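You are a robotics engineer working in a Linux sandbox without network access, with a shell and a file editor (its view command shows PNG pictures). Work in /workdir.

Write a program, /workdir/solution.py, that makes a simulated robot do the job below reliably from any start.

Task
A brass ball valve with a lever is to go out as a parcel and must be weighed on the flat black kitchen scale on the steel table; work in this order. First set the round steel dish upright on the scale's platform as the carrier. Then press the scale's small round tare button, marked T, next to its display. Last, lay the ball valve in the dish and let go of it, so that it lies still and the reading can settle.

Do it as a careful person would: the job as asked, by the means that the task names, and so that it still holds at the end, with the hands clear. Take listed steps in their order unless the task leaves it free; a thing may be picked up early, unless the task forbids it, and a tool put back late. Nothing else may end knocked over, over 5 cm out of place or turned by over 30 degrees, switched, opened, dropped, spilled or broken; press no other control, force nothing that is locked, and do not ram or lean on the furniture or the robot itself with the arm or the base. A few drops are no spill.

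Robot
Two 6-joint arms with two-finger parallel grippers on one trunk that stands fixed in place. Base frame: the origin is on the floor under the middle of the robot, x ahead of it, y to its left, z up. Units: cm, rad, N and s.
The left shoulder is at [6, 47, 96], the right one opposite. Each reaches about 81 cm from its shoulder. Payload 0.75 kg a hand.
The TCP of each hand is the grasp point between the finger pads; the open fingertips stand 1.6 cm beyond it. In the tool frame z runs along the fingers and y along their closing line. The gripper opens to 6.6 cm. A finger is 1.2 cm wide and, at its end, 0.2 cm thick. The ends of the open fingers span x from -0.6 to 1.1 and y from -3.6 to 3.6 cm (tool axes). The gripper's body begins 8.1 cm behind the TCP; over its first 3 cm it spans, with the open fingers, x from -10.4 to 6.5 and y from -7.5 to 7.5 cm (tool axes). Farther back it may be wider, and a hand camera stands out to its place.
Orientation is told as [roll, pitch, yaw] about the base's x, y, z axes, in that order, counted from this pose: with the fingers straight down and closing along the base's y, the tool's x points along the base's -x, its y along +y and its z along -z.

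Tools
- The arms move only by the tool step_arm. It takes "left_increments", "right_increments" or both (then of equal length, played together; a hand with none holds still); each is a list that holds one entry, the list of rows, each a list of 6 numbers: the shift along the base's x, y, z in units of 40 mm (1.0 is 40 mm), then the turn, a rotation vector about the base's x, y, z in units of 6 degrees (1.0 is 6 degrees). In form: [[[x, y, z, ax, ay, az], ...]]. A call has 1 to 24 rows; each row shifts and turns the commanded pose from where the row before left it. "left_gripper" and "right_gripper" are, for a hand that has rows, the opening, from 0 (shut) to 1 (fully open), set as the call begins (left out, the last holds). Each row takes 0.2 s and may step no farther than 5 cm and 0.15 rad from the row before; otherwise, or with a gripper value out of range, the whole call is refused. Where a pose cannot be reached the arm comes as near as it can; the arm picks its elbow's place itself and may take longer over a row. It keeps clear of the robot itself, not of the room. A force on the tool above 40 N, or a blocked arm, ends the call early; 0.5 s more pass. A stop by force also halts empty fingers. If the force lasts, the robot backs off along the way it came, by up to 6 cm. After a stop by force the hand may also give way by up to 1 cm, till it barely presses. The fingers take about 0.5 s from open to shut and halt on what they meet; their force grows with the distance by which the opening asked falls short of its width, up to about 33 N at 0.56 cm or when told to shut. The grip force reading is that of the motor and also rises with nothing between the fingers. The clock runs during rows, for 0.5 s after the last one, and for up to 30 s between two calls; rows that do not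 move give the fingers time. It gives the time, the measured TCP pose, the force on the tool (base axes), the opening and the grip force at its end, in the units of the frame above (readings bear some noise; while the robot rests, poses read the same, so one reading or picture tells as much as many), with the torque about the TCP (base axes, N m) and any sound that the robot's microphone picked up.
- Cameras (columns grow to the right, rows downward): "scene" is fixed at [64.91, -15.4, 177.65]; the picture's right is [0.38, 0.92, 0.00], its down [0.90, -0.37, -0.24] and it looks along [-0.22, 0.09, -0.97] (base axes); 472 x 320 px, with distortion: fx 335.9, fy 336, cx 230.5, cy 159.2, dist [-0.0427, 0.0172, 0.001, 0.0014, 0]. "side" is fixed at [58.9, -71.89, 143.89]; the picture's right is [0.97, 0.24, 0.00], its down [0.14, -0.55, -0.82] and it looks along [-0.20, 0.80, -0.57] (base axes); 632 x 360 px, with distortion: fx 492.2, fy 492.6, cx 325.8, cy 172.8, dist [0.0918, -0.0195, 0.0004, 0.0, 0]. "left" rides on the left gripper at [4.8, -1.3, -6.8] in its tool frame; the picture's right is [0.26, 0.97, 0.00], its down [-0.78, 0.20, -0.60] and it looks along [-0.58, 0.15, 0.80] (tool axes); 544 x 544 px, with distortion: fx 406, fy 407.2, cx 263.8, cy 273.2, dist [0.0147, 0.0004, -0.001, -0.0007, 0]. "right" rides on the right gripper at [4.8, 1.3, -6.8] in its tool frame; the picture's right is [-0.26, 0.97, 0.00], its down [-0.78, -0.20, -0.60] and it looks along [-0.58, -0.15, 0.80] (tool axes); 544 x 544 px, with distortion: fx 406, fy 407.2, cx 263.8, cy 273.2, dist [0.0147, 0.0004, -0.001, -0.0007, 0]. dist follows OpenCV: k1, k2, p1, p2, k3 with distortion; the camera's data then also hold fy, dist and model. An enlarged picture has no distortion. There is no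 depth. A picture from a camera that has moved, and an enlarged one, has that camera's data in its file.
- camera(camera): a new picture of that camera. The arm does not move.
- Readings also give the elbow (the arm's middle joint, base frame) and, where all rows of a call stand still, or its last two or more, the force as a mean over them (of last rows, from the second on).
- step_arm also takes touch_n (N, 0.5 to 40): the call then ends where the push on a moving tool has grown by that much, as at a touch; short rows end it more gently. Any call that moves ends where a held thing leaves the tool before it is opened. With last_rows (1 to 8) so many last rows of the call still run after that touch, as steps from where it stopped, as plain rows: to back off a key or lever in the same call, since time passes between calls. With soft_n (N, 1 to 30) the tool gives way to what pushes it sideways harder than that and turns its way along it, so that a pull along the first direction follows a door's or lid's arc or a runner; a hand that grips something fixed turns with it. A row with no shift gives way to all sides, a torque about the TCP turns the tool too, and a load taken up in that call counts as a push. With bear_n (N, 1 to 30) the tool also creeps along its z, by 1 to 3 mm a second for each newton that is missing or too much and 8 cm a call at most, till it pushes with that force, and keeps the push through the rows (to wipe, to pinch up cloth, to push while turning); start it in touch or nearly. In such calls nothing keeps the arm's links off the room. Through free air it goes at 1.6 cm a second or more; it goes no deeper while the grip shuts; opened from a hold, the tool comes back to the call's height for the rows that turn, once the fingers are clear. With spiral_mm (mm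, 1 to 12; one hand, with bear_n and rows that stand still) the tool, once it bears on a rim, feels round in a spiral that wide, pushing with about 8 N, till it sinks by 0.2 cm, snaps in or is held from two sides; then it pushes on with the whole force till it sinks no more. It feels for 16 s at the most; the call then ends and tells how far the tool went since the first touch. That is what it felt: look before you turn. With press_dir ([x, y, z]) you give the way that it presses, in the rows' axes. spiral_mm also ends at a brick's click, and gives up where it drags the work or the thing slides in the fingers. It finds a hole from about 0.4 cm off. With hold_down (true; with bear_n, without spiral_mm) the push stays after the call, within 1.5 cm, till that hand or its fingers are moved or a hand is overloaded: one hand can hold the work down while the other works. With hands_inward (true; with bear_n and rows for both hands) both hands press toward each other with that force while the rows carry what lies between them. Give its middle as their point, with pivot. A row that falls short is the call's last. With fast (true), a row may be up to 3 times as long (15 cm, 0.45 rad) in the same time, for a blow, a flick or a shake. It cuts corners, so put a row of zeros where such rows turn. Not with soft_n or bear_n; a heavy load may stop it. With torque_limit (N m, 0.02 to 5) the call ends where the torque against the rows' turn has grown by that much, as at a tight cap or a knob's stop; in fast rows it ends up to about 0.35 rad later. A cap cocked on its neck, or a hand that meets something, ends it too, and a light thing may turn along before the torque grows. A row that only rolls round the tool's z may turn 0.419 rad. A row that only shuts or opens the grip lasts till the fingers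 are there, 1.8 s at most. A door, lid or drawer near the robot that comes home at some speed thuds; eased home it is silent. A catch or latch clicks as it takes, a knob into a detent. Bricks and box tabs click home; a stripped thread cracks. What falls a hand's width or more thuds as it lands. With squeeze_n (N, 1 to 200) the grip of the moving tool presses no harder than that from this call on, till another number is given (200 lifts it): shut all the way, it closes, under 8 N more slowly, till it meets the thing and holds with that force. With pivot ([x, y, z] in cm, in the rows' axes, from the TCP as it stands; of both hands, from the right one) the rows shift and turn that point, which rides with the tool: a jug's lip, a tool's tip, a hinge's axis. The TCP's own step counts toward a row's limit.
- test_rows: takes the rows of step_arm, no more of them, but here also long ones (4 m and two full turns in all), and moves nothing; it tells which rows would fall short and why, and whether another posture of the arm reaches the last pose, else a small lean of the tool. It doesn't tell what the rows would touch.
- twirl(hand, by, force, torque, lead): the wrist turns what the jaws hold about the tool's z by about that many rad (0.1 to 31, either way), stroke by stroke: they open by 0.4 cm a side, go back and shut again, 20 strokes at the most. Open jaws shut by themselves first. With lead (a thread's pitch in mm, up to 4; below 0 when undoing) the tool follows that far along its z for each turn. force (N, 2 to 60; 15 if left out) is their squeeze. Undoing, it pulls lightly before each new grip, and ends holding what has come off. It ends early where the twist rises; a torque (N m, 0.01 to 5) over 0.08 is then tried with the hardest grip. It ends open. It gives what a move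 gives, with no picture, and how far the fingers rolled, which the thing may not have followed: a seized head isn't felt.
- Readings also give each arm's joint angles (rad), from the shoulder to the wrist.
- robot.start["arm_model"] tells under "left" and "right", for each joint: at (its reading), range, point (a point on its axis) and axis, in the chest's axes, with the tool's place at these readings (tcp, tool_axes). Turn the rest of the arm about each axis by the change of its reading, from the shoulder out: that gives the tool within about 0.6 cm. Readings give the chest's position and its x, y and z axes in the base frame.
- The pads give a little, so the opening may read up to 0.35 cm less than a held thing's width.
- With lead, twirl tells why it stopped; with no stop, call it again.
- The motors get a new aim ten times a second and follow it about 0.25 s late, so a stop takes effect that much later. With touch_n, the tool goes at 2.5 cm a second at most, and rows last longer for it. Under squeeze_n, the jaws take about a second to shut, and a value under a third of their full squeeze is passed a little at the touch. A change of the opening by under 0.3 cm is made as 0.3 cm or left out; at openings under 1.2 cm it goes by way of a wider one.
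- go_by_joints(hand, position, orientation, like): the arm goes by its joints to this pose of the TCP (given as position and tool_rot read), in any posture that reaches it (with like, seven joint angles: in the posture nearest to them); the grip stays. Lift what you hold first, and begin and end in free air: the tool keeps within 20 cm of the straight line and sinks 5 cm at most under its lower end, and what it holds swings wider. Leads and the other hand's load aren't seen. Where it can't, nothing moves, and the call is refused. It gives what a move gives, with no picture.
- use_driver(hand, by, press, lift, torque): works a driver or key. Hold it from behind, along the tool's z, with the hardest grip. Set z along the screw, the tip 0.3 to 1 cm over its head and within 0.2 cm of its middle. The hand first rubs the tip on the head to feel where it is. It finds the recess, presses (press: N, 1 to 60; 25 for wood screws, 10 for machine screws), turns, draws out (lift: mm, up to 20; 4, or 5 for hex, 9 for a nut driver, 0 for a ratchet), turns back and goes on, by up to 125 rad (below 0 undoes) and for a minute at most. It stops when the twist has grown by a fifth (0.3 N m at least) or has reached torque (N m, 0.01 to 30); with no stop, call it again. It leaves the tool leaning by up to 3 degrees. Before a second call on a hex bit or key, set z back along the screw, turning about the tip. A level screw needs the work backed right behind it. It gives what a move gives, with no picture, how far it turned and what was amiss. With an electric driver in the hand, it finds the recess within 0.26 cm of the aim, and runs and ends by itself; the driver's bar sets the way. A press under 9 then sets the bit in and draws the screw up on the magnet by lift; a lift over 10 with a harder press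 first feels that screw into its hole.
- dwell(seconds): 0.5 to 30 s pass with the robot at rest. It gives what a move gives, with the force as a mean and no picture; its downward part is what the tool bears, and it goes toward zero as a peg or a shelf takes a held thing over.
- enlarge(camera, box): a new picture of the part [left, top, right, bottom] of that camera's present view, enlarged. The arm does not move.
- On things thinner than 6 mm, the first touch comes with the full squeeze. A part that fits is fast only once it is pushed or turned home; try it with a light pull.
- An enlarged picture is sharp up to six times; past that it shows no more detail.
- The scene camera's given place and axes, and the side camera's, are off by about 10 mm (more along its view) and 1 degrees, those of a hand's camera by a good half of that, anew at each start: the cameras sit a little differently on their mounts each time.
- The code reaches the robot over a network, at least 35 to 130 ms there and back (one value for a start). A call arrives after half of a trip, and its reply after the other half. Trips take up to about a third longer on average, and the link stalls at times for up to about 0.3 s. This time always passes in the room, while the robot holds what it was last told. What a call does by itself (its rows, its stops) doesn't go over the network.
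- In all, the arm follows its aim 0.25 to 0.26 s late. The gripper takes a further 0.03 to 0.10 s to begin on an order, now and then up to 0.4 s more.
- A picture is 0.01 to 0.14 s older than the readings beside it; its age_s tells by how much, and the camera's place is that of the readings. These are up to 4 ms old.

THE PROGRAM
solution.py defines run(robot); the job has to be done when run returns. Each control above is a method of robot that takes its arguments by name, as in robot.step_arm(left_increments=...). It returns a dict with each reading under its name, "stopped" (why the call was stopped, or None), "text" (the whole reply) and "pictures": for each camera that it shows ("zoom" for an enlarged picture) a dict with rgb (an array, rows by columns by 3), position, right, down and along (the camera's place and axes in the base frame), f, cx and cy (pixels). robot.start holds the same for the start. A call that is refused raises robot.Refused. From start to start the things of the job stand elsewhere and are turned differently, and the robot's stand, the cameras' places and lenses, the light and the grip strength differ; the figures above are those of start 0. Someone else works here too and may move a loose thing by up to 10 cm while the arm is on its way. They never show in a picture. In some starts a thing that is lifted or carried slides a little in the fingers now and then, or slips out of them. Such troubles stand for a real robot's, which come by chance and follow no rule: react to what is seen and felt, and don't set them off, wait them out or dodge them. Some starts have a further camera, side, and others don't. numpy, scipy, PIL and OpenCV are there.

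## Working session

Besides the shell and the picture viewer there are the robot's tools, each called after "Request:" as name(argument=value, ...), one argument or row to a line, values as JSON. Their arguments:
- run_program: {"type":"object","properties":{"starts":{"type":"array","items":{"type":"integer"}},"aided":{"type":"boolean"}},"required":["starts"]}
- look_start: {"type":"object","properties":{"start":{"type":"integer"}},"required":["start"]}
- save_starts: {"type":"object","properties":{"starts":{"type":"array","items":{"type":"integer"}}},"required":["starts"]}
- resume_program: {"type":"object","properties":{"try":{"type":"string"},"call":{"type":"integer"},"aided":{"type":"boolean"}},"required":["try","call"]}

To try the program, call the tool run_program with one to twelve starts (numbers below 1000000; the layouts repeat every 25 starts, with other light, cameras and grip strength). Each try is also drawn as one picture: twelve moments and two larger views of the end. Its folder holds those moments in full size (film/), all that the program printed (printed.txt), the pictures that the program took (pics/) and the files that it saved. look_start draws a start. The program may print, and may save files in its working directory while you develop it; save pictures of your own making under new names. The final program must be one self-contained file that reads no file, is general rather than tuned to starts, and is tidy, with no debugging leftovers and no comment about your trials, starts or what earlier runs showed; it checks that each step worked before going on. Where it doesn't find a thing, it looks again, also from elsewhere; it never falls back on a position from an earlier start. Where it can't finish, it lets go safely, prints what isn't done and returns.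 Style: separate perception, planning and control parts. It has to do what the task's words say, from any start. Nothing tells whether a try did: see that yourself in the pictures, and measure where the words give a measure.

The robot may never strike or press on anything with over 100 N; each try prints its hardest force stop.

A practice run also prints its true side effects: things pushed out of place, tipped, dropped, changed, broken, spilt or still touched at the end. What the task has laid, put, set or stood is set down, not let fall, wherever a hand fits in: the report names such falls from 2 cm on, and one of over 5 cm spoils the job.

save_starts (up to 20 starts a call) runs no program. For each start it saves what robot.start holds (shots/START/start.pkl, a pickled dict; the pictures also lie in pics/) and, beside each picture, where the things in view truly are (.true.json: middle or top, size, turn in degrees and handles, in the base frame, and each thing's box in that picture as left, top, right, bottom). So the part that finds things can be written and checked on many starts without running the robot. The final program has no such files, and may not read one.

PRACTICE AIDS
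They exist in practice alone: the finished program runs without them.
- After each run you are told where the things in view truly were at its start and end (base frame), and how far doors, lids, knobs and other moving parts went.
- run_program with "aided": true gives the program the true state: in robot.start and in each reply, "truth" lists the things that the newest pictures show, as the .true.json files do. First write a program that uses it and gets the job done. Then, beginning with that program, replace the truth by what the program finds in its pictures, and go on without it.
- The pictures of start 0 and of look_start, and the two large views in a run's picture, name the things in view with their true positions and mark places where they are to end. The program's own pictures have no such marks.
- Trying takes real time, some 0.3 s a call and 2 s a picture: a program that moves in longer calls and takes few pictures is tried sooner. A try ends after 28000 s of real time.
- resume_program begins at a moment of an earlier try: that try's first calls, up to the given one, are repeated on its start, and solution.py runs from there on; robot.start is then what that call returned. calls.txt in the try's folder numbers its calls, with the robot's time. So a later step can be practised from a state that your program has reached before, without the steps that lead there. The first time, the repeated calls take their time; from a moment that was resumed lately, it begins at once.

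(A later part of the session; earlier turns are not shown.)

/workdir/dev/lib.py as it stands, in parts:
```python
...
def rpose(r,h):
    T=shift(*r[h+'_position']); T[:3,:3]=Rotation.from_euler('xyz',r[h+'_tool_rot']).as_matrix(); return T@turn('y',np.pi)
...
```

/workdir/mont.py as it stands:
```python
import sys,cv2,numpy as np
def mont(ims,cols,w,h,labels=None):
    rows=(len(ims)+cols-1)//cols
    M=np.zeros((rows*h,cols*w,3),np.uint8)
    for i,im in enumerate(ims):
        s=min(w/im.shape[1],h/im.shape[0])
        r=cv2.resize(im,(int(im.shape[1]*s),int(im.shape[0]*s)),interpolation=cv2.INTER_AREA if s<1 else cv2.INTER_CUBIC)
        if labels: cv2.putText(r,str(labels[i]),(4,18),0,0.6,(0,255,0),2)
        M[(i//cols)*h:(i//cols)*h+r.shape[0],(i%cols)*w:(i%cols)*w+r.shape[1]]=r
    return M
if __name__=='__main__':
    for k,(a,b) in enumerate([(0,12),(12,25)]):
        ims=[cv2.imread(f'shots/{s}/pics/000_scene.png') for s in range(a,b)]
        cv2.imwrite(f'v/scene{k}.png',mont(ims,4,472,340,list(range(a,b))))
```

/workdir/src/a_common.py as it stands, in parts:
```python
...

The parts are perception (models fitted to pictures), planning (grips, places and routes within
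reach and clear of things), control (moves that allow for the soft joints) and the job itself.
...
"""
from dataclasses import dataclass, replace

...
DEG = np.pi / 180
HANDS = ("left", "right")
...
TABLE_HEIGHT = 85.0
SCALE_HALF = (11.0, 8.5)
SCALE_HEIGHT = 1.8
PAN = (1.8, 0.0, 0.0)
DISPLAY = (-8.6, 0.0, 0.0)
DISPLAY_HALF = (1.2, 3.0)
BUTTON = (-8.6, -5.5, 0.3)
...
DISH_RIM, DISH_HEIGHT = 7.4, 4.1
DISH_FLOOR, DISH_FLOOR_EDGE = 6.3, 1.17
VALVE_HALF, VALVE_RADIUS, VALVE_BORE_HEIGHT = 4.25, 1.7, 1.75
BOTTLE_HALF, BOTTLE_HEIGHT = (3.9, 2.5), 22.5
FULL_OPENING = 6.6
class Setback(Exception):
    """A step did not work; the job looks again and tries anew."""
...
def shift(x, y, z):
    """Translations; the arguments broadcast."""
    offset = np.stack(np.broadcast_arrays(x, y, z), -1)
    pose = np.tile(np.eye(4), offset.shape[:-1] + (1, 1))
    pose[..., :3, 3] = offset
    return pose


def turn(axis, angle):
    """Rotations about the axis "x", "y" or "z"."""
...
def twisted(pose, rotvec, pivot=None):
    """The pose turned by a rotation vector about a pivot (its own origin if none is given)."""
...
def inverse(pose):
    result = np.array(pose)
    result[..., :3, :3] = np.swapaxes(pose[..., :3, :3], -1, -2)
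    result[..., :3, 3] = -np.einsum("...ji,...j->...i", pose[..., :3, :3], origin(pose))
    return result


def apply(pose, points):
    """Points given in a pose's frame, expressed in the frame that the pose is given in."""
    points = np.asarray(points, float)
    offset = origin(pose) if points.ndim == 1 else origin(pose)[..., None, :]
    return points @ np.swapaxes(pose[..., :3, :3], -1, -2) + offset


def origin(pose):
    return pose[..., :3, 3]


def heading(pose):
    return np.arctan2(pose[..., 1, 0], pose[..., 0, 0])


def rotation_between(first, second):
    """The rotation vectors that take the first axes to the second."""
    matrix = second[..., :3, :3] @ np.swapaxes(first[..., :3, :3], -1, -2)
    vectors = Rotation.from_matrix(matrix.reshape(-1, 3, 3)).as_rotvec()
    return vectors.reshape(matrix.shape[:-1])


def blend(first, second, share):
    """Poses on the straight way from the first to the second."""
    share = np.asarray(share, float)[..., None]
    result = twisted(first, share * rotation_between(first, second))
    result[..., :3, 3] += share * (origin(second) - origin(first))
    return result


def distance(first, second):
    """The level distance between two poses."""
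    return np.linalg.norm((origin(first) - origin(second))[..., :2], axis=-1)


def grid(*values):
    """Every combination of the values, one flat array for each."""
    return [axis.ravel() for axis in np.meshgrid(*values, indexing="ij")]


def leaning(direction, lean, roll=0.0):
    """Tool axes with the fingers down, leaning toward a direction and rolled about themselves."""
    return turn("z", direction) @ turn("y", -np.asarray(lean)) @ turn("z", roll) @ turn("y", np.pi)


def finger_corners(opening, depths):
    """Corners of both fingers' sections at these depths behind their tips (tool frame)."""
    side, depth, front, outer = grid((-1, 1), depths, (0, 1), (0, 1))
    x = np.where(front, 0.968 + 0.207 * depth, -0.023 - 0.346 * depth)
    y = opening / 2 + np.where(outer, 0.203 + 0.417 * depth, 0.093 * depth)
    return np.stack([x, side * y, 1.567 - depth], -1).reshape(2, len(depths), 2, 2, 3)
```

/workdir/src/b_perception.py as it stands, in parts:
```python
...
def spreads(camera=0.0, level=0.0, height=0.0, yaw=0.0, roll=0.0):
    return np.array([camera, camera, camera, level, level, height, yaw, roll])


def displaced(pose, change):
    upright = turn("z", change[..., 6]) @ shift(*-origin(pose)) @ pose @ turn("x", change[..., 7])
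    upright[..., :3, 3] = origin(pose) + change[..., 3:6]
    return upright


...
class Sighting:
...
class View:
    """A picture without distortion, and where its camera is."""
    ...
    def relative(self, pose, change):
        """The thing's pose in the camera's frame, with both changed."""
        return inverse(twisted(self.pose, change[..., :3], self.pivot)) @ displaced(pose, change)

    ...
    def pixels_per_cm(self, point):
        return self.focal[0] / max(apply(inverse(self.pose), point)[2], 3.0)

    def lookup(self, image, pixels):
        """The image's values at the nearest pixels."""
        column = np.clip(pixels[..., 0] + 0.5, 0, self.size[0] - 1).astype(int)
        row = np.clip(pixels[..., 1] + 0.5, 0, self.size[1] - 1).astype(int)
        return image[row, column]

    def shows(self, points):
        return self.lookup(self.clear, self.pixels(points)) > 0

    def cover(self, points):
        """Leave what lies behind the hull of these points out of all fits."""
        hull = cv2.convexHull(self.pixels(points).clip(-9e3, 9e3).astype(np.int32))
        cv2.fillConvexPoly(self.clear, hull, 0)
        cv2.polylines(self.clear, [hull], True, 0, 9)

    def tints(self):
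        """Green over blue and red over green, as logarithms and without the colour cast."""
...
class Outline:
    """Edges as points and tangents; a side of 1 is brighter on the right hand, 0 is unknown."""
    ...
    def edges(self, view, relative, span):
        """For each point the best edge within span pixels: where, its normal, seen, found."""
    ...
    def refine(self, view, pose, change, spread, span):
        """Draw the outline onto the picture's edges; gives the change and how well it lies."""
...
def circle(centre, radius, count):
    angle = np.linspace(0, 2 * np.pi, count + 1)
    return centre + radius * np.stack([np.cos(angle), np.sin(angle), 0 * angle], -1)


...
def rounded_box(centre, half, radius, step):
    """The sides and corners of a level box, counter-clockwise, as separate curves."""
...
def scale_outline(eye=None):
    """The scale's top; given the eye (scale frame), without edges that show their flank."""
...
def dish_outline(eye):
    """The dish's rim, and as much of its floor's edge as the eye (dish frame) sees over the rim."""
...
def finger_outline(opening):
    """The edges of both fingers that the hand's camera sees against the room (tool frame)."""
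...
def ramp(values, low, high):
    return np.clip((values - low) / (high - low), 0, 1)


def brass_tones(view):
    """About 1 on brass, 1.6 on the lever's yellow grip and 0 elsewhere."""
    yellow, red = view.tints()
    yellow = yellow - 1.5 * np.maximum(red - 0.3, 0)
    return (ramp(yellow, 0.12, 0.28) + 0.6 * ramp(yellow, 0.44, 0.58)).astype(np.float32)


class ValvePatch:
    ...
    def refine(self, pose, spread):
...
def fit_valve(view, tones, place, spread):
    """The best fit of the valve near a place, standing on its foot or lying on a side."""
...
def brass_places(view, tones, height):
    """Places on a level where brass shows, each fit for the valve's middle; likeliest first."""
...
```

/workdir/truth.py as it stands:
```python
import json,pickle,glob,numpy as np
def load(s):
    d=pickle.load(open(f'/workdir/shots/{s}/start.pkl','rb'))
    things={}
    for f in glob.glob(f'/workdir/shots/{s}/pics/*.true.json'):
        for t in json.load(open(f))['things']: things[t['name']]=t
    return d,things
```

View /workdir/v/b.png

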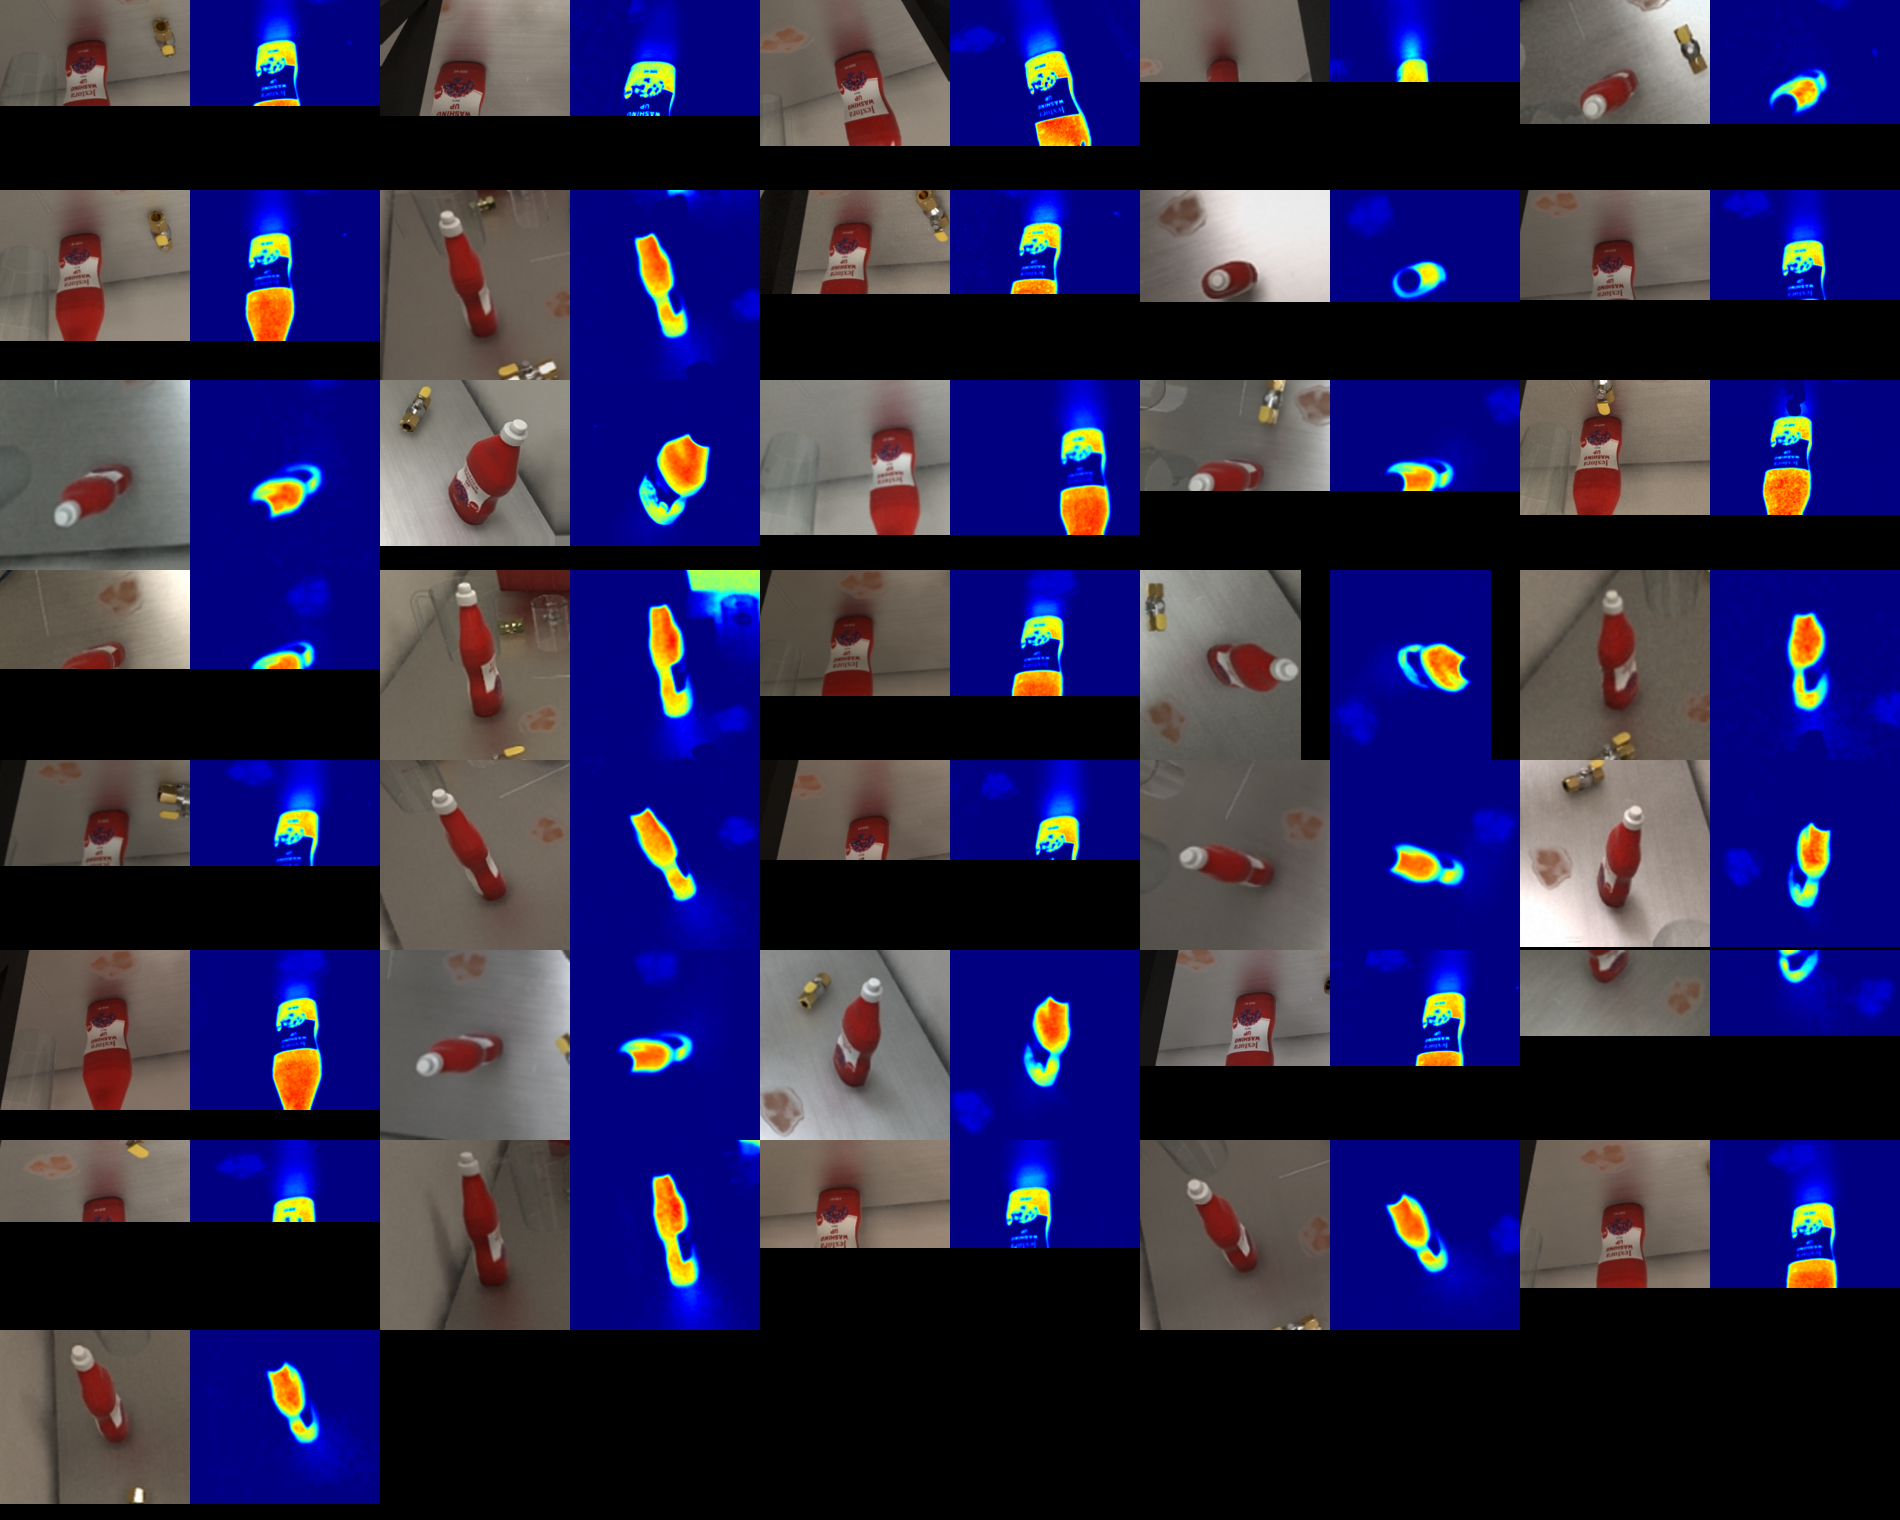

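```bash
cd /workdir && python - <<'E'
import sys; sys.path.insert(0,'.')
from truth import load
d,_=load(0)
print(d['text'][:1500])
for h in ('left',):
    print(d['arm_model'][h])
import pickle
L=pickle.load(open('runs/005_start25/log.pkl','rb'))
for t,x in L:
    if x.get('stopped'): print(t,x['text'][:900]); break
print(L[30][1]['text'])
E
cat runs/005_start25/printed.txt | cut -c1-220 | sed -n 20,70p
```

```text
clock: 0.0
left_position: [28.09, 7.4, 110.16]
left_tool_rot: [0.01, 0.005, 0.0]
left_contact_force: [-0.6, -0.7, 0.5]
left_wrist_torque: [-0.04, 0.0, 0.02]
left_gripper_width: 6.59
left_gripper_force: 0.1
left_joint angles: [1.063, 0.387, 0.0, 0.892, 0.0, 1.874, 1.061]
left_elbow: [14.2, 32.3, 121.5]
right_position: [28.03, -21.7, 112.61]
right_tool_rot: [-0.007, 0.003, 0.0]
right_contact_force: [-0.5, -0.6, 0.3]
right_wrist_torque: [-0.02, -0.02, -0.03]
right_gripper_width: 6.59
right_gripper_force: 0.1
right_joint angles: [0.855, -0.052, 0.0, 1.412, -0.002, 1.791, 0.853]
right_elbow: [8.91, -43.69, 126.3]
chest position: [0.01, 0.01, 96.0]
chest axes: [[1.0, 0.0, 0.0], [0.0, 1.0, 0.0], [0.0, 0.0, 1.0]]
{'at': [1.06221, 0.38799, 0.0, 0.89151, 0.0, 1.87483, 1.06099], 'range': [[-3.05433, 3.05433], [-1.81514, 1.22173], [0.0, 0.0], [0.03491, 3.10669], [-3.05433, 3.05433], [-1.8326, 2.19911], [-3.05433, 3.05433]], 'point': [[6.0, 47.0, -4.8], [6.0, 47.0, 0.0], [6.0, 47.0, 0.0], [14.21, 32.27, 25.52], [23.54, 15.54, 31.26], [28.2, 7.18, 34.14], [28.14, 7.29, 23.66]], 'axis': [[0.0, 0.0, -1.0], [0.8734, 0.487, 0.0], [0.0, 0.0, 0.0], [0.8734, 0.487, 0.0], [-0.4664, 0.8366, -0.2873], [0.8734, 0.4869, 0.0], [0.0061, -0.011, 0.9999]], 'slides': [False, False, False, False, False, False, False], 'tcp': [28.09, 7.4, 14.17], 'tool_axes': [[-1.0, 0.0004, 0.0054], [0.0005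, 0.9999, 0.011], [-0.0054, 0.011, -0.9999]]}
touch3 clock: 18.9
left_position: [27.89, 35.18, 110.0]
left_tool_rot: [0.0, -0.001, -0.002]
left_contact_force: [-1.2, 0.1, 0.3]
left_wrist_torque: [0.08, -0.05, 0.01]
left_gripper_width: 6.6
left_gripper_force: 0.0
left_joint angles: [0.496, -0.356, 0.0, 1.801, 0.0, 1.696, 0.494]
left_elbow: [1.7, 49.29, 126.21]
right_position: [50.1, -14.08, 87.92]
right_tool_rot: [0.002, 0.007, 0.524]
right_contact_force: [-6.6, -5.3, -3.1]
right_wrist_torque: [0.27, -0.35, 0.01]
right_gripper_width: 0.0
right_gripper_force: 20.7
right_joint angles: [0.641, 0.794, 0.0, 0.942, 0.003, 1.414, 0.115]
right_elbow: [26.51, -31.71, 112.82]
right joints allow a turn about the tool's z of: [2.793, -3.142]
chest position: [0.01, -0.01, 95.99]
chest axes: [[1.0, 0.0, 0.0], [0.0, 1.0, 0.0], [0.0, 0.0, 1.0]]
stopped in row 3 (right hand): the force on the tool changed by as much as was asked; the commanded pose now lies
clock: 37.8
left_position: [27.89, 35.2, 109.98]
left_tool_rot: [0.0, 0.0, 0.0]
left_contact_force: [0.2, 0.1, -0.6]
left_mean force: [-0.2, -0.55, -0.02]
left_wrist_torque: [0.01, -0.03, 0.02]
left_gripper_width: 6.6
left_gripper_force: 0.1
left_joint angles: [0.494, -0.356, 0.0, 1.801, 0.0, 1.696, 0.494]
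left_elbow: [1.7, 49.29, 126.21]
right_position: [33.57, -27.2, 87.99]
right_tool_rot: [-0.222, 0.0, 2.191]
right_contact_force: [-8.0, -3.5, 4.0]
right_mean force: [-7.74, -4.06, 2.9]
right_wrist_torque: [0.02, -0.46, 0.06]
right_gripper_width: 0.31
right_gripper_force: 26.9
right_joint angles: [0.623, 0.0, 0.0, 2.238, -0.002, 0.682, -1.567]
right_elbow: [10.8, -43.51, 126.0]
right joints allow a turn about the tool's z of: [4.538, -1.396]
chest position: [-0.0, -0.01, 95.99]
chest axes: [[1.0, 0.0, 0.0001], [0.0, 1.0, 0.0], [-0.0001, 0.0, 1.0]]
after 23.7 [49.98, -13.98, 87.83] [-0.002, 0.002, 0.522] F [21.2, 15.1, 0.2] [-0.23, 0.33, 0.02] w 0.0 20.8 None ['left_mean force: [-0.09, -0.67, 0.62]', 'right_mean force: [19.91, 13.97, 1.18]']
go right t 24.9 real 1.1 err [-0.12 -0.05 -0.79] [-0.5  0.6 -0.1] F [6.0, 5.3, -6.7] w 0.0 20.1 None []
go right t 25.8 real 0.9 err [-0.08  0.05 -0.09] [ 0.1  0.1 -0.2] F [2.9, 2.8, -7.7] w 0.0 20.5 None []
go right t 27.6 real 1.6 err [0.66 0.54 1.12] [ 0.9 -0.9  0.3] F [16.8, 12.7, 1.9] w 3.3 0.1 None []
go right t 28.6 real 0.9 err [-0.1  -0.09  0.08] [-0.1  0.2 -0.1] F [15.8, 10.3, 1.4] w 3.3 0.1 None []
go right t 32.4 real 3.1 err [-0.16 -0.09  1.15] [0.8 3.3 0.5] F [11.6, 8.9, 0.7] w 3.3 0.0 None []
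go right t 33.4 real 0.9 err [ 0.02 -0.07  0.14] [ 0.3 -0.2  0. ] F [12.1, 6.3, 3.0] w 3.3 0.0 None []
shot right pre real 0.9 None {'right': (544, 544, 3)}
go right t 35.0 real 1.3 err [-0.09  0.05  0.83] [ 0.9 -1.5 -0.1] F [2.2, -0.1, 7.5] w 3.3 0.0 None []
go right t 36.0 real 1.1 err [-0.29 -0.1  -0.35] [-0.3  0.2  0.3] F [-8.7, -6.1, -1.0] w 3.3 0.0 None []
shot right at real 0.8 None {'right': (544, 544, 3)}
shut 37.8 [33.57, -27.2, 87.99] [-0.222, 0.0, 2.191] F [-8.0, -3.5, 4.0] [0.02, -0.46, 0.06] w 0.31 26.9 None ['left_mean force: [-0.2, -0.55, -0.02]', 'right_mean force: [-7.74, -4.06, 2.9]']
shot right held real 0.8 None {'right': (544, 544, 3)}
lift 39.7 [33.35, -27.45, 90.02] [-0.18, 0.0, 2.189] F [3.1, 3.5, -12.8] [-0.03, 0.0, 0.08] w 0.26 27.1 None ['left_mean force: [-0.31, -0.35, 0.21]', 'right_mean force: [1.44, 1.92, -13.42]']
shot side zside real 0.7 None {'zoom': (357, 632, 3)}
   TRUTH [('s dish', [39.1, -23.8, 88.2], -27.0, 8, None), ('button', [43.4, 5.7, 86.9], None, None, -0.0), (' valve', [70.8, -18.0, 87.2], -175.0, 0, None), (' lever', [69.3, -18.1, 89.8], None, None, 0.0)]
shot right held real 0.7 None {'right': (544, 544, 3)}
go right t 41.8 real 2.7 err [ 0.23 -0.11  0.83] [ 0.9 -0.6 -0.4] F [-9.8, -8.5, -4.1] w 0.26 27.3 None []
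go right t 42.8 real 1.5 err [0.05 0.   0.15] [ 0.1 -0.2  0.1] F [-10.5, -11.7, -4.2] w 0.26 27.2 None []
shot side zside real 0.7 None {'zoom': (357, 632, 3)}
   TRUTH [('s dish', [42.3, -10.2, 90.0], -13.0, 5, None), ('button', [43.4, 5.7, 86.9], None, None, -0.0), (' valve', [70.8, -18.0, 87.2], -175.0, 0, None), (' lever', [69.3, -18.1, 89.8], None, None, 0.0)]
down 43.8 [37.68, -15.23, 91.14] [-0.23, 0.002, 2.445] F [-2.8, -2.7, 4.6] [-0.41, 0.49, 0.0] w 0.26 27.1 None []
   TRUTH [('s dish', [42.4, -10.1, 89.7], -13.0, 5, None), ('button', [43.4, 5.7, 86.9], None, None, -0.0), (' valve', [70.8, -18.0, 87.2], -175.0, 0, None), (' lever', [69.3, -18.1, 89.8], None, None, 0.0)]
down 44.8 [37.81, -15.11, 90.78] [-0.235, 0.002, 2.445] F [2.7, 0.9, 4.8] [-0.46, 0.46, -0.03] w 0.26 26.7 None []
   TRUTH [('s dish', [42.5, -10.0, 89.4], -13.0, 5, None), ('button', [43.4, 5.7, 86.9], None, None, -0.0), (' valve', [70.8, -18.0, 87.2], -175.0, 0, None), (' lever', [69.3, -18.1, 89.8], None, None, 0.0)]
down 45.8 [37.81, -15.07, 90.29] [-0.235, 0.002, 2.443] F [3.1, 1.8, 5.2] [-0.46, 0.49, -0.02] w 0.26 27.1 None []
   TRUTH [('s dish', [42.5, -10.0, 88.9], -13.0, 5, None), ('button', [43.4, 5.7, 86.9], None, None, -0.0), (' valve', [70.8, -18.0, 87.2], -175.0, 0, None), (' lever', [69.3, -18.1, 89.8], None, None, 0.0)]
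down 46.7 [37.83, -15.11, 89.84] [-0.237, 0.003, 2.443] F [1.4, 1.6, 4.5] [-0.47, 0.44, 0.0] w 0.26 27.2 None []
   TRUTH [('s dish', [42.5, -10.0, 88.4], -13.0, 5, None), ('button', [43.4, 5.7, 86.9], None, None, -0.0), (' valve', [70.8, -18.0, 87.2], -175.0, 0, None), (' lever', [69.3, -18.1, 89.8], None, None, 0.0)]
down 47.7 [37.77, -15.14, 89.31] [-0.237, 0.003, 2.443] F [1.8, 1.9, 4.6] [-0.47, 0.46, 0.01] w 0.26 26.9 None []
   TRUTH [('s dish', [42.5, -10.0, 87.9], -13.0, 5, None), ('button', [43.4, 5.7, 86.9], None, None, -0.0), (' valve', [70.8, -18.0, 87.2], -175.0, 0, None), (' lever', [69.3, -18.1, 89.8], None, None, 0.0)]
down 48.7 [37.8, -15.09, 88.82] [-0.237, 0.003, 2.443] F [2.5, 1.6, 3.6] [-0.41, 0.4, -0.01] w 0.26 27.4 None []
   TRUTH [('s dish', [42.5, -10.0, 87.4], -13.0, 5, None), ('button', [43.4, 5.7, 86.9], None, None, -0.0), (' valve', [70.8, -18.0, 87.2], -175.0, 0, None), (' lever', [69.3, -18.1, 89.8], None, None, 0.0)]
down 49.7 [37.8, -15.04, 88.57] [-0.243, 0.004, 2.444] F [2.4, 0.4, 7.2] [-0.31, 0.29, 0.02] w 0.26 27.1 None []
   TRUTH [('s dish', [42.5, -9.9, 87.3], -13.0, 3, None), ('button', [43.4, 5.7, 86.9], None, None, -0.0), (' valve', [70.8, -18.0, 87.2], -175.0, 0, None), (' lever', [69.3, -18.1, 89.8], None, None, 0.0)]
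down 50.6 [37.89, -15.0, 88.26] [-0.248, 0.003, 2.444] F [1.1, 0.1, 7.8] [-0.17, 0.17, 0.0] w 0.26 27.4 None []
   TRUTH [('s dish', [42.6, -9.9, 87.2], -13.0, 2, None), ('button', [43.4, 5.7, 86.9], None, None, -0.0), (' valve', [70.8, -18.0, 87.2], -175.0, 0, None), (' lever', [69.3, -18.1, 89.8], None, None, 0.0)]
down 51.6 [37.89, -15.0, 87.9] [-0.25, 0.005, 2.444] F [-0.4, 0.1, 12.1] [-0.09, 0.2, 0.0] w 0.27 27.3 None []
   TRUTH [('s dish', [42.6, -9.9, 87.1], -13.0, 0, None), ('button', [43.4, 5.7, 86.9], None, None, -0.0), (' valve', [70.8, -18.0, 87.2], -175.0, 0, None), (' lever', [69.3, -18.1, 89.8], None, None, 0.0)]
shot side zside real 0.7 None {'zoom': (357, 632, 3)}
   TRUTH [('s dish', [42.6, -9.9, 87.1], -13.0, 0, None), ('button', [43.4, 5.7, 86.9], None, None, -0.0), (' valve', [70.8, -18.0, 87.2], -175.0, 0, None), (' lever', [69.3, -18.1, 89.8], None, None, 0.0)]
relax 52.7 [37.8, -15.09, 87.94] [-0.243, 0.003, 2.444] F [-3.8, -5.8, -2.1] [0.57, -0.53, -0.02] w 0.29 27.3 None []
open 54.9 [37.79, -15.07, 87.95] [-0.243, 0.002, 2.444] F [1.3, 2.0, 0.5] [-0.25, 0.21, 0.0] w 3.3 0.0 None ['left_mean force: [-0.35, -0.04, -0.08]', 'right_mean force: [1.55, 2.27, 1.1]']
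back 56.2 [36.53, -16.26, 93.47] [-0.208, -0.002, 2.449] F [0.1, 0.0, -9.3] [0.29, -0.25, -0.02] w 3.3 0.0 None []
shot side zside real 0.7 None {'zoom': (357, 632, 3)}
   TRUTH [('s dish', [42.5, -9.9, 87.1], -13.0, 0, None), ('button', [43.4, 5.7, 86.9], None, None, -0.0), (' valve', [70.8, -18.0, 87.2], -175.0, 0, None), (' lever', [69.3, -18.1, 89.8], None, None, 0.0)]
go right t 60.9 real 5.5 err [0.31 0.39 0.52] [-4.1  1.4  0.5] F [0.4, 0.6, -8.2] w 6.6 0.0 None []
go right t 61.9 real 1.5 err [ 0.14 -0.04  0.49] [ 0.3 -0.3 -0.8] F [13.7, 8.3, 7.2] w 6.6 0.1 None []
go left t 65.2 real 4.3 err [ 0.04  0.27 -0.42] [0.  0.3 0.3] F [-12.2, 14.3, -4.8] w 0.0 21.8 None []
go left t 66.2 real 1.3 err [-0.08 -0.08 -0.02] [ 0.1  0.2 -0. ] F [-18.9, 21.5, -9.6] w 0.0 21.4 None []
go left t 68.0 real 1.9 err [-0.32  0.12 -1.86] [ 1.4  1.3 -0.3] F [17.2, -19.3, -0.6] w 0.0 21.7 None []
```

```bash
cd /workdir && python - <<'E'
import pickle
L=pickle.load(open('runs/005_start25/log.pkl','rb'))
S=set()
for t,x in L:
    if x.get('stopped'): print(t,repr(x['stopped']),'|',x['text'][x['text'].index('stopped'):])
for r in ['003_start0','004_start10','006_start32']:
    for t,x in pickle.load(open(f'runs/{r}/log.pkl','rb')):
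        if x.get('stopped'): print(r,t,repr(x['stopped']))
        for l in x['text'].split('\n'):
            k=l.split(':')[0]
            if k not in S: S.add(k); print('   ',l[:200])
E
cat runs/005_start25/printed.txt | cut -c1-200 | grep -v TRUTH | sed -n 58,80p;  grep TRUTH runs/005_start25/printed.txt | tail -8 | cut -c1-160
```

```text
touch3 "stopped in row 3 (right hand): the force on the tool changed by as much as was asked; the commanded pose now lies on the row's line, as far along as the tool got" | stopped in row 3 (right hand): the force on the tool changed by as much as was asked; the commanded pose now lies on the row's line, as far along as the tool got
touch6 "stopped in row 3 (right hand): the force on the tool changed by as much as was asked; the commanded pose now lies on the row's line, as far along as the tool got" | stopped in row 3 (right hand): the force on the tool changed by as much as was asked; the commanded pose now lies on the row's line, as far along as the tool got
    clock: 1.8
    left_position: [39.91, 11.03, 106.3]
    left_tool_rot: [-0.007, -0.002, 0.0]
    left_contact_force: [-15.8, 16.7, -11.3]
    left_wrist_torque: [-0.1, -0.11, 0.06]
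    left_gripper_width: 6.59
    left_gripper_force: 0.1
    left_joint angles: [0.813, 0.525, 0.0, 0.799, 0.003, 1.812, 0.815]
    left_elbow: [19.9, 32.29, 118.99]
    right_position: [28.05, -21.72, 112.59]
    right_tool_rot: [-0.008, 0.003, 0.0]
    right_contact_force: [2.9, 3.0, 5.0]
    right_wrist_torque: [-0.19, 0.3, 0.0]
    right_gripper_width: 6.59
    right_gripper_force: 0.1
    right_joint angles: [0.855, -0.052, 0.0, 1.412, -0.002, 1.791, 0.853]
    right_elbow: [8.91, -43.69, 126.3]
    left joints allow a turn about the tool's z of: [3.84, -2.094]
    chest position: [0.01, 0.01, 96.0]
    chest axes: [[1.0, 0.0, 0.0], [0.0, 1.0, 0.0], [0.0, 0.0, 1.0]]
    taken
    2.72 times; it has an f, cx and cy of its own
    left hand out of reach, approached as far as the arm can: row 2 (row 2: the arm is stretched; short by 1.8 cm and 0.07 rad)
    right joints allow a turn about the tool's z of: [2.269, -3.665]
    right hand out of reach, approached as far as the arm can: row 1 (row 1: the arm is stretched; short by 0.5 cm and 0.017 rad)
    1.81 times; it has an f, cx and cy of its own
    left_mean force: [8.76, -6.75, 2.34]
    right_mean force: [-6.91, -11.14, -7.15]
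    4.36 times; it has an f, cx and cy of its own
    5.47 times; it has an f, cx and cy of its own
    3.05 times; it has an f, cx and cy of its own
    3.70 times; it has an f, cx and cy of its own
    1.59 times; it has an f, cx and cy of its own
    1.69 times; it has an f, cx and cy of its own
go left t 69.0 real 0.9 err [-0.15  0.03 -0.61] [ 0.5  0.4 -0.1] F [2.3, -2.8, -7.7] w 0.0 21.7 None []
shot left btn real 0.8 None {'left': (544, 544, 3)}
press 70.0 [43.65, 5.33, 90.12] [0.002, -0.089, -0.787] F [16.5, -18.3, -0.2] [0.29, 0.14, -0.05] w 0.0 21.2 None []
press 71.1 [43.7, 5.3, 89.92] [0.002, -0.093, -0.787] F [12.8, -15.7, -0.3] [0.13, 0.1, -0.04] w 0.0 21.5 None []
press 72.1 [43.7, 5.31, 89.79] [0.001, -0.094, -0.787] F [14.0, -15.5, 1.4] [0.26, 0.24, -0.01] w 0.0 21.3 None []
press 73.0 [43.73, 5.26, 89.51] [0.002, -0.101, -0.787] F [12.0, -14.0, 2.3] [0.21, 0.23, 0.04] w 0.0 21.2 None []
press 74.1 [43.71, 5.32, 89.15] [0.002, -0.099, -0.787] F [6.8, -7.4, 0.1] [0.2, 0.18, 0.0] w 0.0 21.5 None []
press 75.1 [43.81, 5.18, 89.02] [0.0, -0.108, -0.787] F [8.9, -9.6, 3.5] [0.23, 0.24, 0.03] w 0.0 20.8 None []
press 76.1 [43.78, 5.23, 88.66] [0.0, -0.11, -0.787] F [8.1, -9.8, 4.0] [0.32, 0.26, 0.0] w 0.0 20.8 None []
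shot side zside real 0.7 None {'zoom': (357, 632, 3)}
up 77.5 [43.87, 5.17, 98.55] [0.0, -0.113, -0.784] F [-13.9, 14.4, -5.9] [-0.18, -0.17, 0.02] w 0.0 21.1 None []
go left t 80.9 real 3.4 err [ 0.38 -0.25  0.65] [ 0.5 -0.3 -0.6] F [9.1, -6.0, 6.6] w 0.0 21.2 None []
go left t 81.9 real 0.8 err [-0.04  0.14  0.03] [0.5 0.  0.2] F [9.9, -6.3, 7.6] w 0.0 21.6 None []
   TRUTH [('s dish', [42.5, -9.9, 87.1], -13.0, 0, None), ('button', [43.4, 5.7, 86.9], None, None, -0.0), (' valve', [70.8, -18.0, 87.2], -175.0, 0, None), (' 
   TRUTH [('s dish', [42.5, -9.9, 87.1], -13.0, 0, None), ('button', [43.4, 5.7, 86.9], None, None, -0.0), (' valve', [70.8, -18.0, 87.2], -175.0, 0, None), (' 
   TRUTH [('s dish', [42.5, -9.9, 87.1], -13.0, 0, None), ('button', [43.4, 5.7, 86.9], None, None, -0.0), (' valve', [70.8, -18.0, 87.2], -175.0, 0, None), (' 
   TRUTH [('s dish', [42.5, -9.9, 87.1], -13.0, 0, None), ('button', [43.4, 5.7, 86.9], None, None, -0.0), (' valve', [70.8, -18.0, 87.2], -175.0, 0, None), (' 
   TRUTH [('s dish', [42.5, -9.9, 87.1], -13.0, 0, None), ('button', [43.4, 5.7, 86.9], None, None, -0.0), (' valve', [70.8, -18.0, 87.2], -175.0, 0, None), (' 
   TRUTH [('s dish', [42.5, -9.9, 87.1], -13.0, 0, None), ('button', [43.4, 5.7, 86.9], None, None, -0.0), (' valve', [70.8, -18.0, 87.2], -175.0, 0, None), (' 
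   TRUTH [('s dish', [42.5, -9.9, 87.1], -13.0, 0, None), ('button', [43.4, 5.7, 86.7], None, None, 0.2), (' valve', [70.8, -18.0, 87.2], -175.0, 0, None), (' l
   TRUTH [('s dish', [42.5, -9.9, 87.1], -13.0, 0, None), ('button', [43.4, 5.7, 86.7], None, None, 0.2), (' valve', [70.8, -18.0, 87.2], -175.0, 0, None), (' l
```

```bash
cd /workdir && cat >> src/b_perception.py <<'E'


def find_valve(view, height, spread):
    """The valve anywhere in the view, with its bore near this height, or None."""
    tones = brass_tones(view)
    fits = [fit_valve(view, tones, place, spread + spreads(level=3.0))
            for place in brass_places(view, tones, height)]
    return max((fit for fit in fits if fit.score > 0.7), key=lambda fit: fit.score, default=None)


def find_dish(view, guess, spread):
    """The dish within twice the spread of a guess, or None."""
    outline = dish_outline(apply(inverse(guess), origin(view.pose)))
    rough = outline.fit(view, guess, spread, samples=int(8000 + 150 * spread[3] ** 2))
    outline = dish_outline(apply(inverse(rough.pose), origin(view.pose)))
    start = np.r_[rough.camera_turn, origin(rough.pose) - origin(guess), 0, 0]
    change, score = outline.refine(view, guess, start, spread, 3.0)
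    return Sighting(displaced(guess, change), change[:3], score) if score > 0.55 else None


def find_scale(view, guess, spread):
    """The scale within twice the spread of a guess, or None."""
    if spread[6] > 10 * DEG:
        rough = scale_outline().fit(view, guess, spread, int(20000 + 500 * spread[3] ** 2), 1.3)
        near = np.minimum(spread, spreads(np.inf, 1.0, np.inf, 3 * DEG))
        fits = [find_scale(view, rough.pose @ turn("z", angle), near) for angle in (0, np.pi)]
        return max(filter(None, fits), key=lambda fit: fit.score, default=None)
    fit = scale_outline(apply(inverse(guess), origin(view.pose))).fit(view, guess, spread)
    window = Outline(*[(c, -1) for c in rounded_box(np.array(DISPLAY), DISPLAY_HALF, 0.0, 0.25)])
    found = window.edges(view, view.relative(fit.pose, np.r_[fit.camera_turn, np.zeros(5)]), 2.0)[3]
    return fit if fit.score > 0.55 and found.mean() > 0.5 else None


def find_bottle(view, table):
    """The red bottle's pose, by where its flanks and foot border on something else, or None."""
    yellow, red = view.tints()
    red = ramp(red - np.maximum(yellow, 0), 0.35, 0.7)
    x, y = grid(np.arange(30, 95, 0.4), np.arange(-65, 55, 0.4))
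    feet = np.stack([x, y, np.full(len(x), table + 1.0)], -1)
    feet = feet[view.lookup(cv2.dilate(red, np.ones((9, 9))), view.pixels(feet)) > 0.5]
    if not len(feet):
        return None
    index, yaw = grid(np.arange(len(feet)), np.arange(0, 180, 20) * DEG)
    poses = shift(*(feet[index] - (0, 0, 1)).T) @ turn("z", yaw)
    eye = apply(inverse(poses), origin(view.pose)[None])[:, 0]
    borders = [(side, z, 0.97) for side in (-90, 90) for z in (0.8, 2.0, 3.2, 12.5, 14.0)]
    borders += [(side, 0.1, 0.9) for side in (-50, -25, 0, 25, 50)]
    side, z, width = np.array(borders).T
    angle = np.arctan2(eye[:, 1], eye[:, 0])[:, None] + side * DEG
    outward = np.stack([np.cos(angle), np.sin(angle)], -1)
    edge = outward * np.square(BOTTLE_HALF)
    edge *= (width / np.linalg.norm(outward * BOTTLE_HALF, axis=-1))[..., None]
    contrast, seen = 0.0, True
    for step, sign in ((-0.7, 0.5), (-0.3, 0.5), (0.3, -0.5), (0.8, -0.5)):
        points = np.concatenate([edge + step * outward, np.zeros_like(edge[..., :1]) + z[:, None]], -1)
        pixels = view.pixels(apply(poses, points))
        contrast = contrast + sign * view.lookup(red, pixels)
        seen = seen & (view.lookup(view.clear, pixels) > 0)
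    score = (contrast * seen).sum(1) / np.maximum(seen.sum(1), 11)
    best = score.argmax()
    return Sighting(poses[best], np.zeros(3), score[best]) if score[best] > 0.4 else None


def read_display(view, scale):
    """Whether the display shows "0 g": True or False, or None where it can't be read."""
    down, right = grid(np.arange(1.05, -1.05, -0.025), np.arange(2.85, -2.85, -0.025))
    points = apply(scale, DISPLAY + np.stack([down, right, 0 * down], -1))
    if not view.shows(points).all():
        return None
    pixels = view.pixels(points).astype(np.float32).reshape(len(np.unique(down)), -1, 2)
    grey = cv2.remap(view.rgb.mean(2), pixels[..., 0], pixels[..., 1], cv2.INTER_LINEAR)
    grey = cv2.GaussianBlur(grey, (0, 0), 1.2)
    depth = cv2.morphologyEx(grey, cv2.MORPH_BLACKHAT, np.ones((19, 19)))
    ink = (depth > max(0.5 * np.percentile(depth, 98), 8)).astype(np.uint8)
    _, labels, stats, _ = cv2.connectedComponentsWithStats(ink)
    glyphs = sorted((left, i) for i, (left, _, _, _, area) in enumerate(stats) if i and area > 90)
    if len(glyphs) < 2:
        return None
    first = labels == glyphs[0][1]
    rings_, nesting = cv2.findContours(first.astype(np.uint8), cv2.RETR_CCOMP, cv2.CHAIN_APPROX_NONE)
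    holes = [cv2.boundingRect(c)[3] for c, link in zip(rings_, nesting[0]) if link[3] >= 0]
    return len(glyphs) == 2 and max(holes, default=0) > 0.55 * first.any(1).sum()
E
cat > src/c_planning.py <<'E'


# ======================================================================================= Planning
# Every pose of a hand gets a strain: well under 1 when it is easy, and rising steeply toward the
# end of the arm's reach, the joints' limits and anything that the hand could touch.

STRAIN_LIMIT = 14.0


@dataclass
class World:
    """Where things are believed to be."""
    table: float = TABLE_HEIGHT
    scale: np.ndarray = None
    dish: np.ndarray = None
    valve: np.ndarray = None
    bottle: np.ndarray = None
    proven_top: np.ndarray = None  # corners of an area that is known to be table

    def without(self, name):
        return replace(self, **{name: None})

    def over_scale(self, pose):
        return self.scale is not None and bool(
            (abs(apply(inverse(self.scale), origin(pose))[:2]) < SCALE_HALF).all())

    def dish_is_placed(self):
        return distance(self.dish, self.scale @ shift(*PAN)) < 1.6

    def valve_is_in_dish(self):
        return self.valve is not None and distance(self.valve, self.dish) < 4.0

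    def resting_height(self, name, pose):
        """The height that the pose of the dish or the valve has when it rests at this place."""
        height = self.table + SCALE_HEIGHT * self.over_scale(pose)
        if name == "dish":
            return height
        if self.dish is not None and distance(pose, self.dish) < DISH_FLOOR:
            height = self.dish[2, 3] + 0.3
        return height + VALVE_BORE_HEIGHT

    def gap_to_supports(self, points):
        gap = points[..., 2] - self.table
        if self.scale is not None:
            local = apply(inverse(self.scale), points)
            beside = np.linalg.norm(np.maximum(abs(local[..., :2]) - SCALE_HALF, 0), axis=-1)
            gap = np.minimum(gap, np.where(beside > 0, np.hypot(beside, local[..., 2].clip(0)),
                                           local[..., 2]))
        return gap

    def gap_to_things(self, points):
        gap = np.full(points.shape[:-1], np.inf)
        if self.dish is not None:
            local = apply(inverse(self.dish), points)
            section = np.stack([np.linalg.norm(local[..., :2], axis=-1), local[..., 2]], -1)
            gap = np.minimum(gap, gap_to_bar(section, (6.1, 0.3), (7.2, DISH_HEIGHT), 0.2))
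        if self.valve is not None:
            gap = np.minimum(gap, gap_to_valve(apply(inverse(self.valve), points)))
        if self.bottle is not None:
            local = apply(inverse(self.bottle), points)
            local[..., 2] -= local[..., 2].clip(0, BOTTLE_HEIGHT - 1)
            half = BOTTLE_HALF[0] - BOTTLE_HALF[1]
            gap = np.minimum(gap, gap_to_bar(local, (-half, 0, 0), (half, 0, 0), BOTTLE_HALF[1]))
        return gap


def gap_to_bar(points, first, second, radius):
    points, axis = points - first, np.subtract(second, first)
    share = (points @ axis / (axis @ axis)).clip(0, 1)
    return np.linalg.norm(points - share[..., None] * axis, axis=-1) - radius


def gap_to_lever(points):
    return gap_to_bar(points, (0, 0, 2.8), (3.7, 0, 3.1), 0.8)


def gap_to_valve(points):
    return np.minimum(gap_to_bar(points, (-3.1, 0, 0), (3.1, 0, 0), 1.6), gap_to_lever(points))


def hand_balls(opening):
    """The hand as balls in the tool frame: centres, radii, and how near the table each may come."""
    fingers = finger_corners(opening, (0.0, 1.5, 3.0, 5.0))
    allowance = np.broadcast_to(np.array([1.5, 0.9, 0.3, 0.0])[:, None, None], fingers.shape[:-1])
    body = [(0, side * (opening / 2 + 0.7), -6.0, 1.8) for side in (-1, 1)]
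    body += [(x, y, -9.2, 1.2) for x in (-1.5, 1.5) for y in (-6.4, -3.6, 3.6, 6.4)]
    body += [(5.2, y, -7.5, 1.2) for y in (-1.4, 1.4)]
    body += [(0, 0, -10.5, 3.3), (-7.8, 0, -11.0, 3.2), (0, 0, -15.5, 3.5), (0, 0, -21.0, 4.5)]
    body = np.array(body)
    return (np.concatenate([fingers.reshape(-1, 3), body[:, :3]]),
            np.r_[np.zeros(allowance.size), body[:, 3]], np.r_[allowance.ravel(), 0 * body[:, 3]])


def thing_balls(name):
    """The dish or the valve as centres and radii of balls in its own frame."""
    if name == "dish":
        rims = [circle((0, 0, DISH_HEIGHT - 0.3), DISH_RIM - 0.3, 16), circle((0, 0, 0.3), 5.9, 16)]
        return np.concatenate(rims), 0.3
    return np.array([(-3.0, 0, 0), (0, 0, 0), (3.0, 0, 0), (3.0, 0, 2.0)]), VALVE_RADIUS


class Linkage:
    """An arm's geometry. The joints: waist, shoulder, elbow, forearm roll, wrist bend and roll."""
    UPPER_ARM, FOREARM, HAND = 30.585, 30.005, 19.97

    def __init__(self, shoulder):
        self.shoulder = np.asarray(shoulder, float)
        self.skew = np.zeros(3)  # the turn from the tool's axes as they read to the true ones

    def as_read(self, tool):
        return twisted(tool, -self.skew)

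    def stretch(self, reading):
        return np.linalg.norm(apply(reading, (0, 0, -self.HAND)) - self.shoulder, axis=-1)

    def bearing(self, pose):
        offset = origin(pose) - self.shoulder
        return np.arctan2(offset[..., 1], offset[..., 0])

    def joints(self, reading):
        a, b = self.UPPER_ARM, self.FOREARM
        x, y, z = np.moveaxis(apply(reading, (0, 0, -self.HAND)) - self.shoulder, -1, 0)
        span = self.stretch(reading).clip(5.0, a + b - 0.01)
        waist = np.arctan2(y, x)
        shoulder = np.arctan2(z, np.hypot(x, y)) + np.arccos((a * a + span ** 2 - b * b) / (2 * a * span))
        elbow = np.arccos((span ** 2 - a * a - b * b) / (2 * a * b))
        wrist = turn("y", shoulder - elbow) @ turn("z", -waist) @ reading @ turn("y", -np.pi / 2)
        return np.stack([waist, shoulder, elbow, np.arctan2(wrist[..., 1, 0], -wrist[..., 2, 0]),
                         np.arccos(wrist[..., 0, 0].clip(-1, 1)),
                         np.arctan2(wrist[..., 0, 1], wrist[..., 0, 2])], -1)

    def reading(self, joints):
        waist, shoulder, elbow, forearm, bend, roll = np.moveaxis(joints, -1, 0)
        return (shift(*self.shoulder) @ turn("z", waist) @ turn("y", -shoulder)
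                @ shift(self.UPPER_ARM, 0, 0) @ turn("y", elbow) @ shift(self.FOREARM, 0, 0)
                @ turn("x", forearm) @ turn("y", bend) @ turn("x", roll) @ shift(self.HAND, 0, 0)
                @ turn("y", np.pi / 2))

    def strain(self, tool):
        reading = self.as_read(tool)
        stretch = self.stretch(reading)
        _, _, _, forearm, bend, roll = np.moveaxis(self.joints(reading), -1, 0)
        return (barrier(stretch - 58.6, 0.65) + barrier(30 - stretch, 2.0)
                + barrier(0.36 - bend, 0.06) + barrier(bend - 1.98, 0.06)
                + barrier(abs(forearm) - 1.6, 0.15) + barrier(abs(roll) - 2.5, 0.14))


def barrier(excess, width):
    return np.exp(np.minimum(excess / width, 12.0))


def strain(arm, world, tools, opening, margin=0.0, load=None):
    """The strain of tool poses; margin is extra room to keep, and load a Grip on a carried thing."""
    flat = tools.reshape(-1, 4, 4)
    total = arm.strain(flat)
    centres, radii, allowance = hand_balls(opening)
    reachable = np.flatnonzero(total < 20 * STRAIN_LIMIT)
    for part in np.array_split(reachable, len(reachable) // 4000 + 1):
        points = apply(flat[part], centres).reshape(-1, 3)
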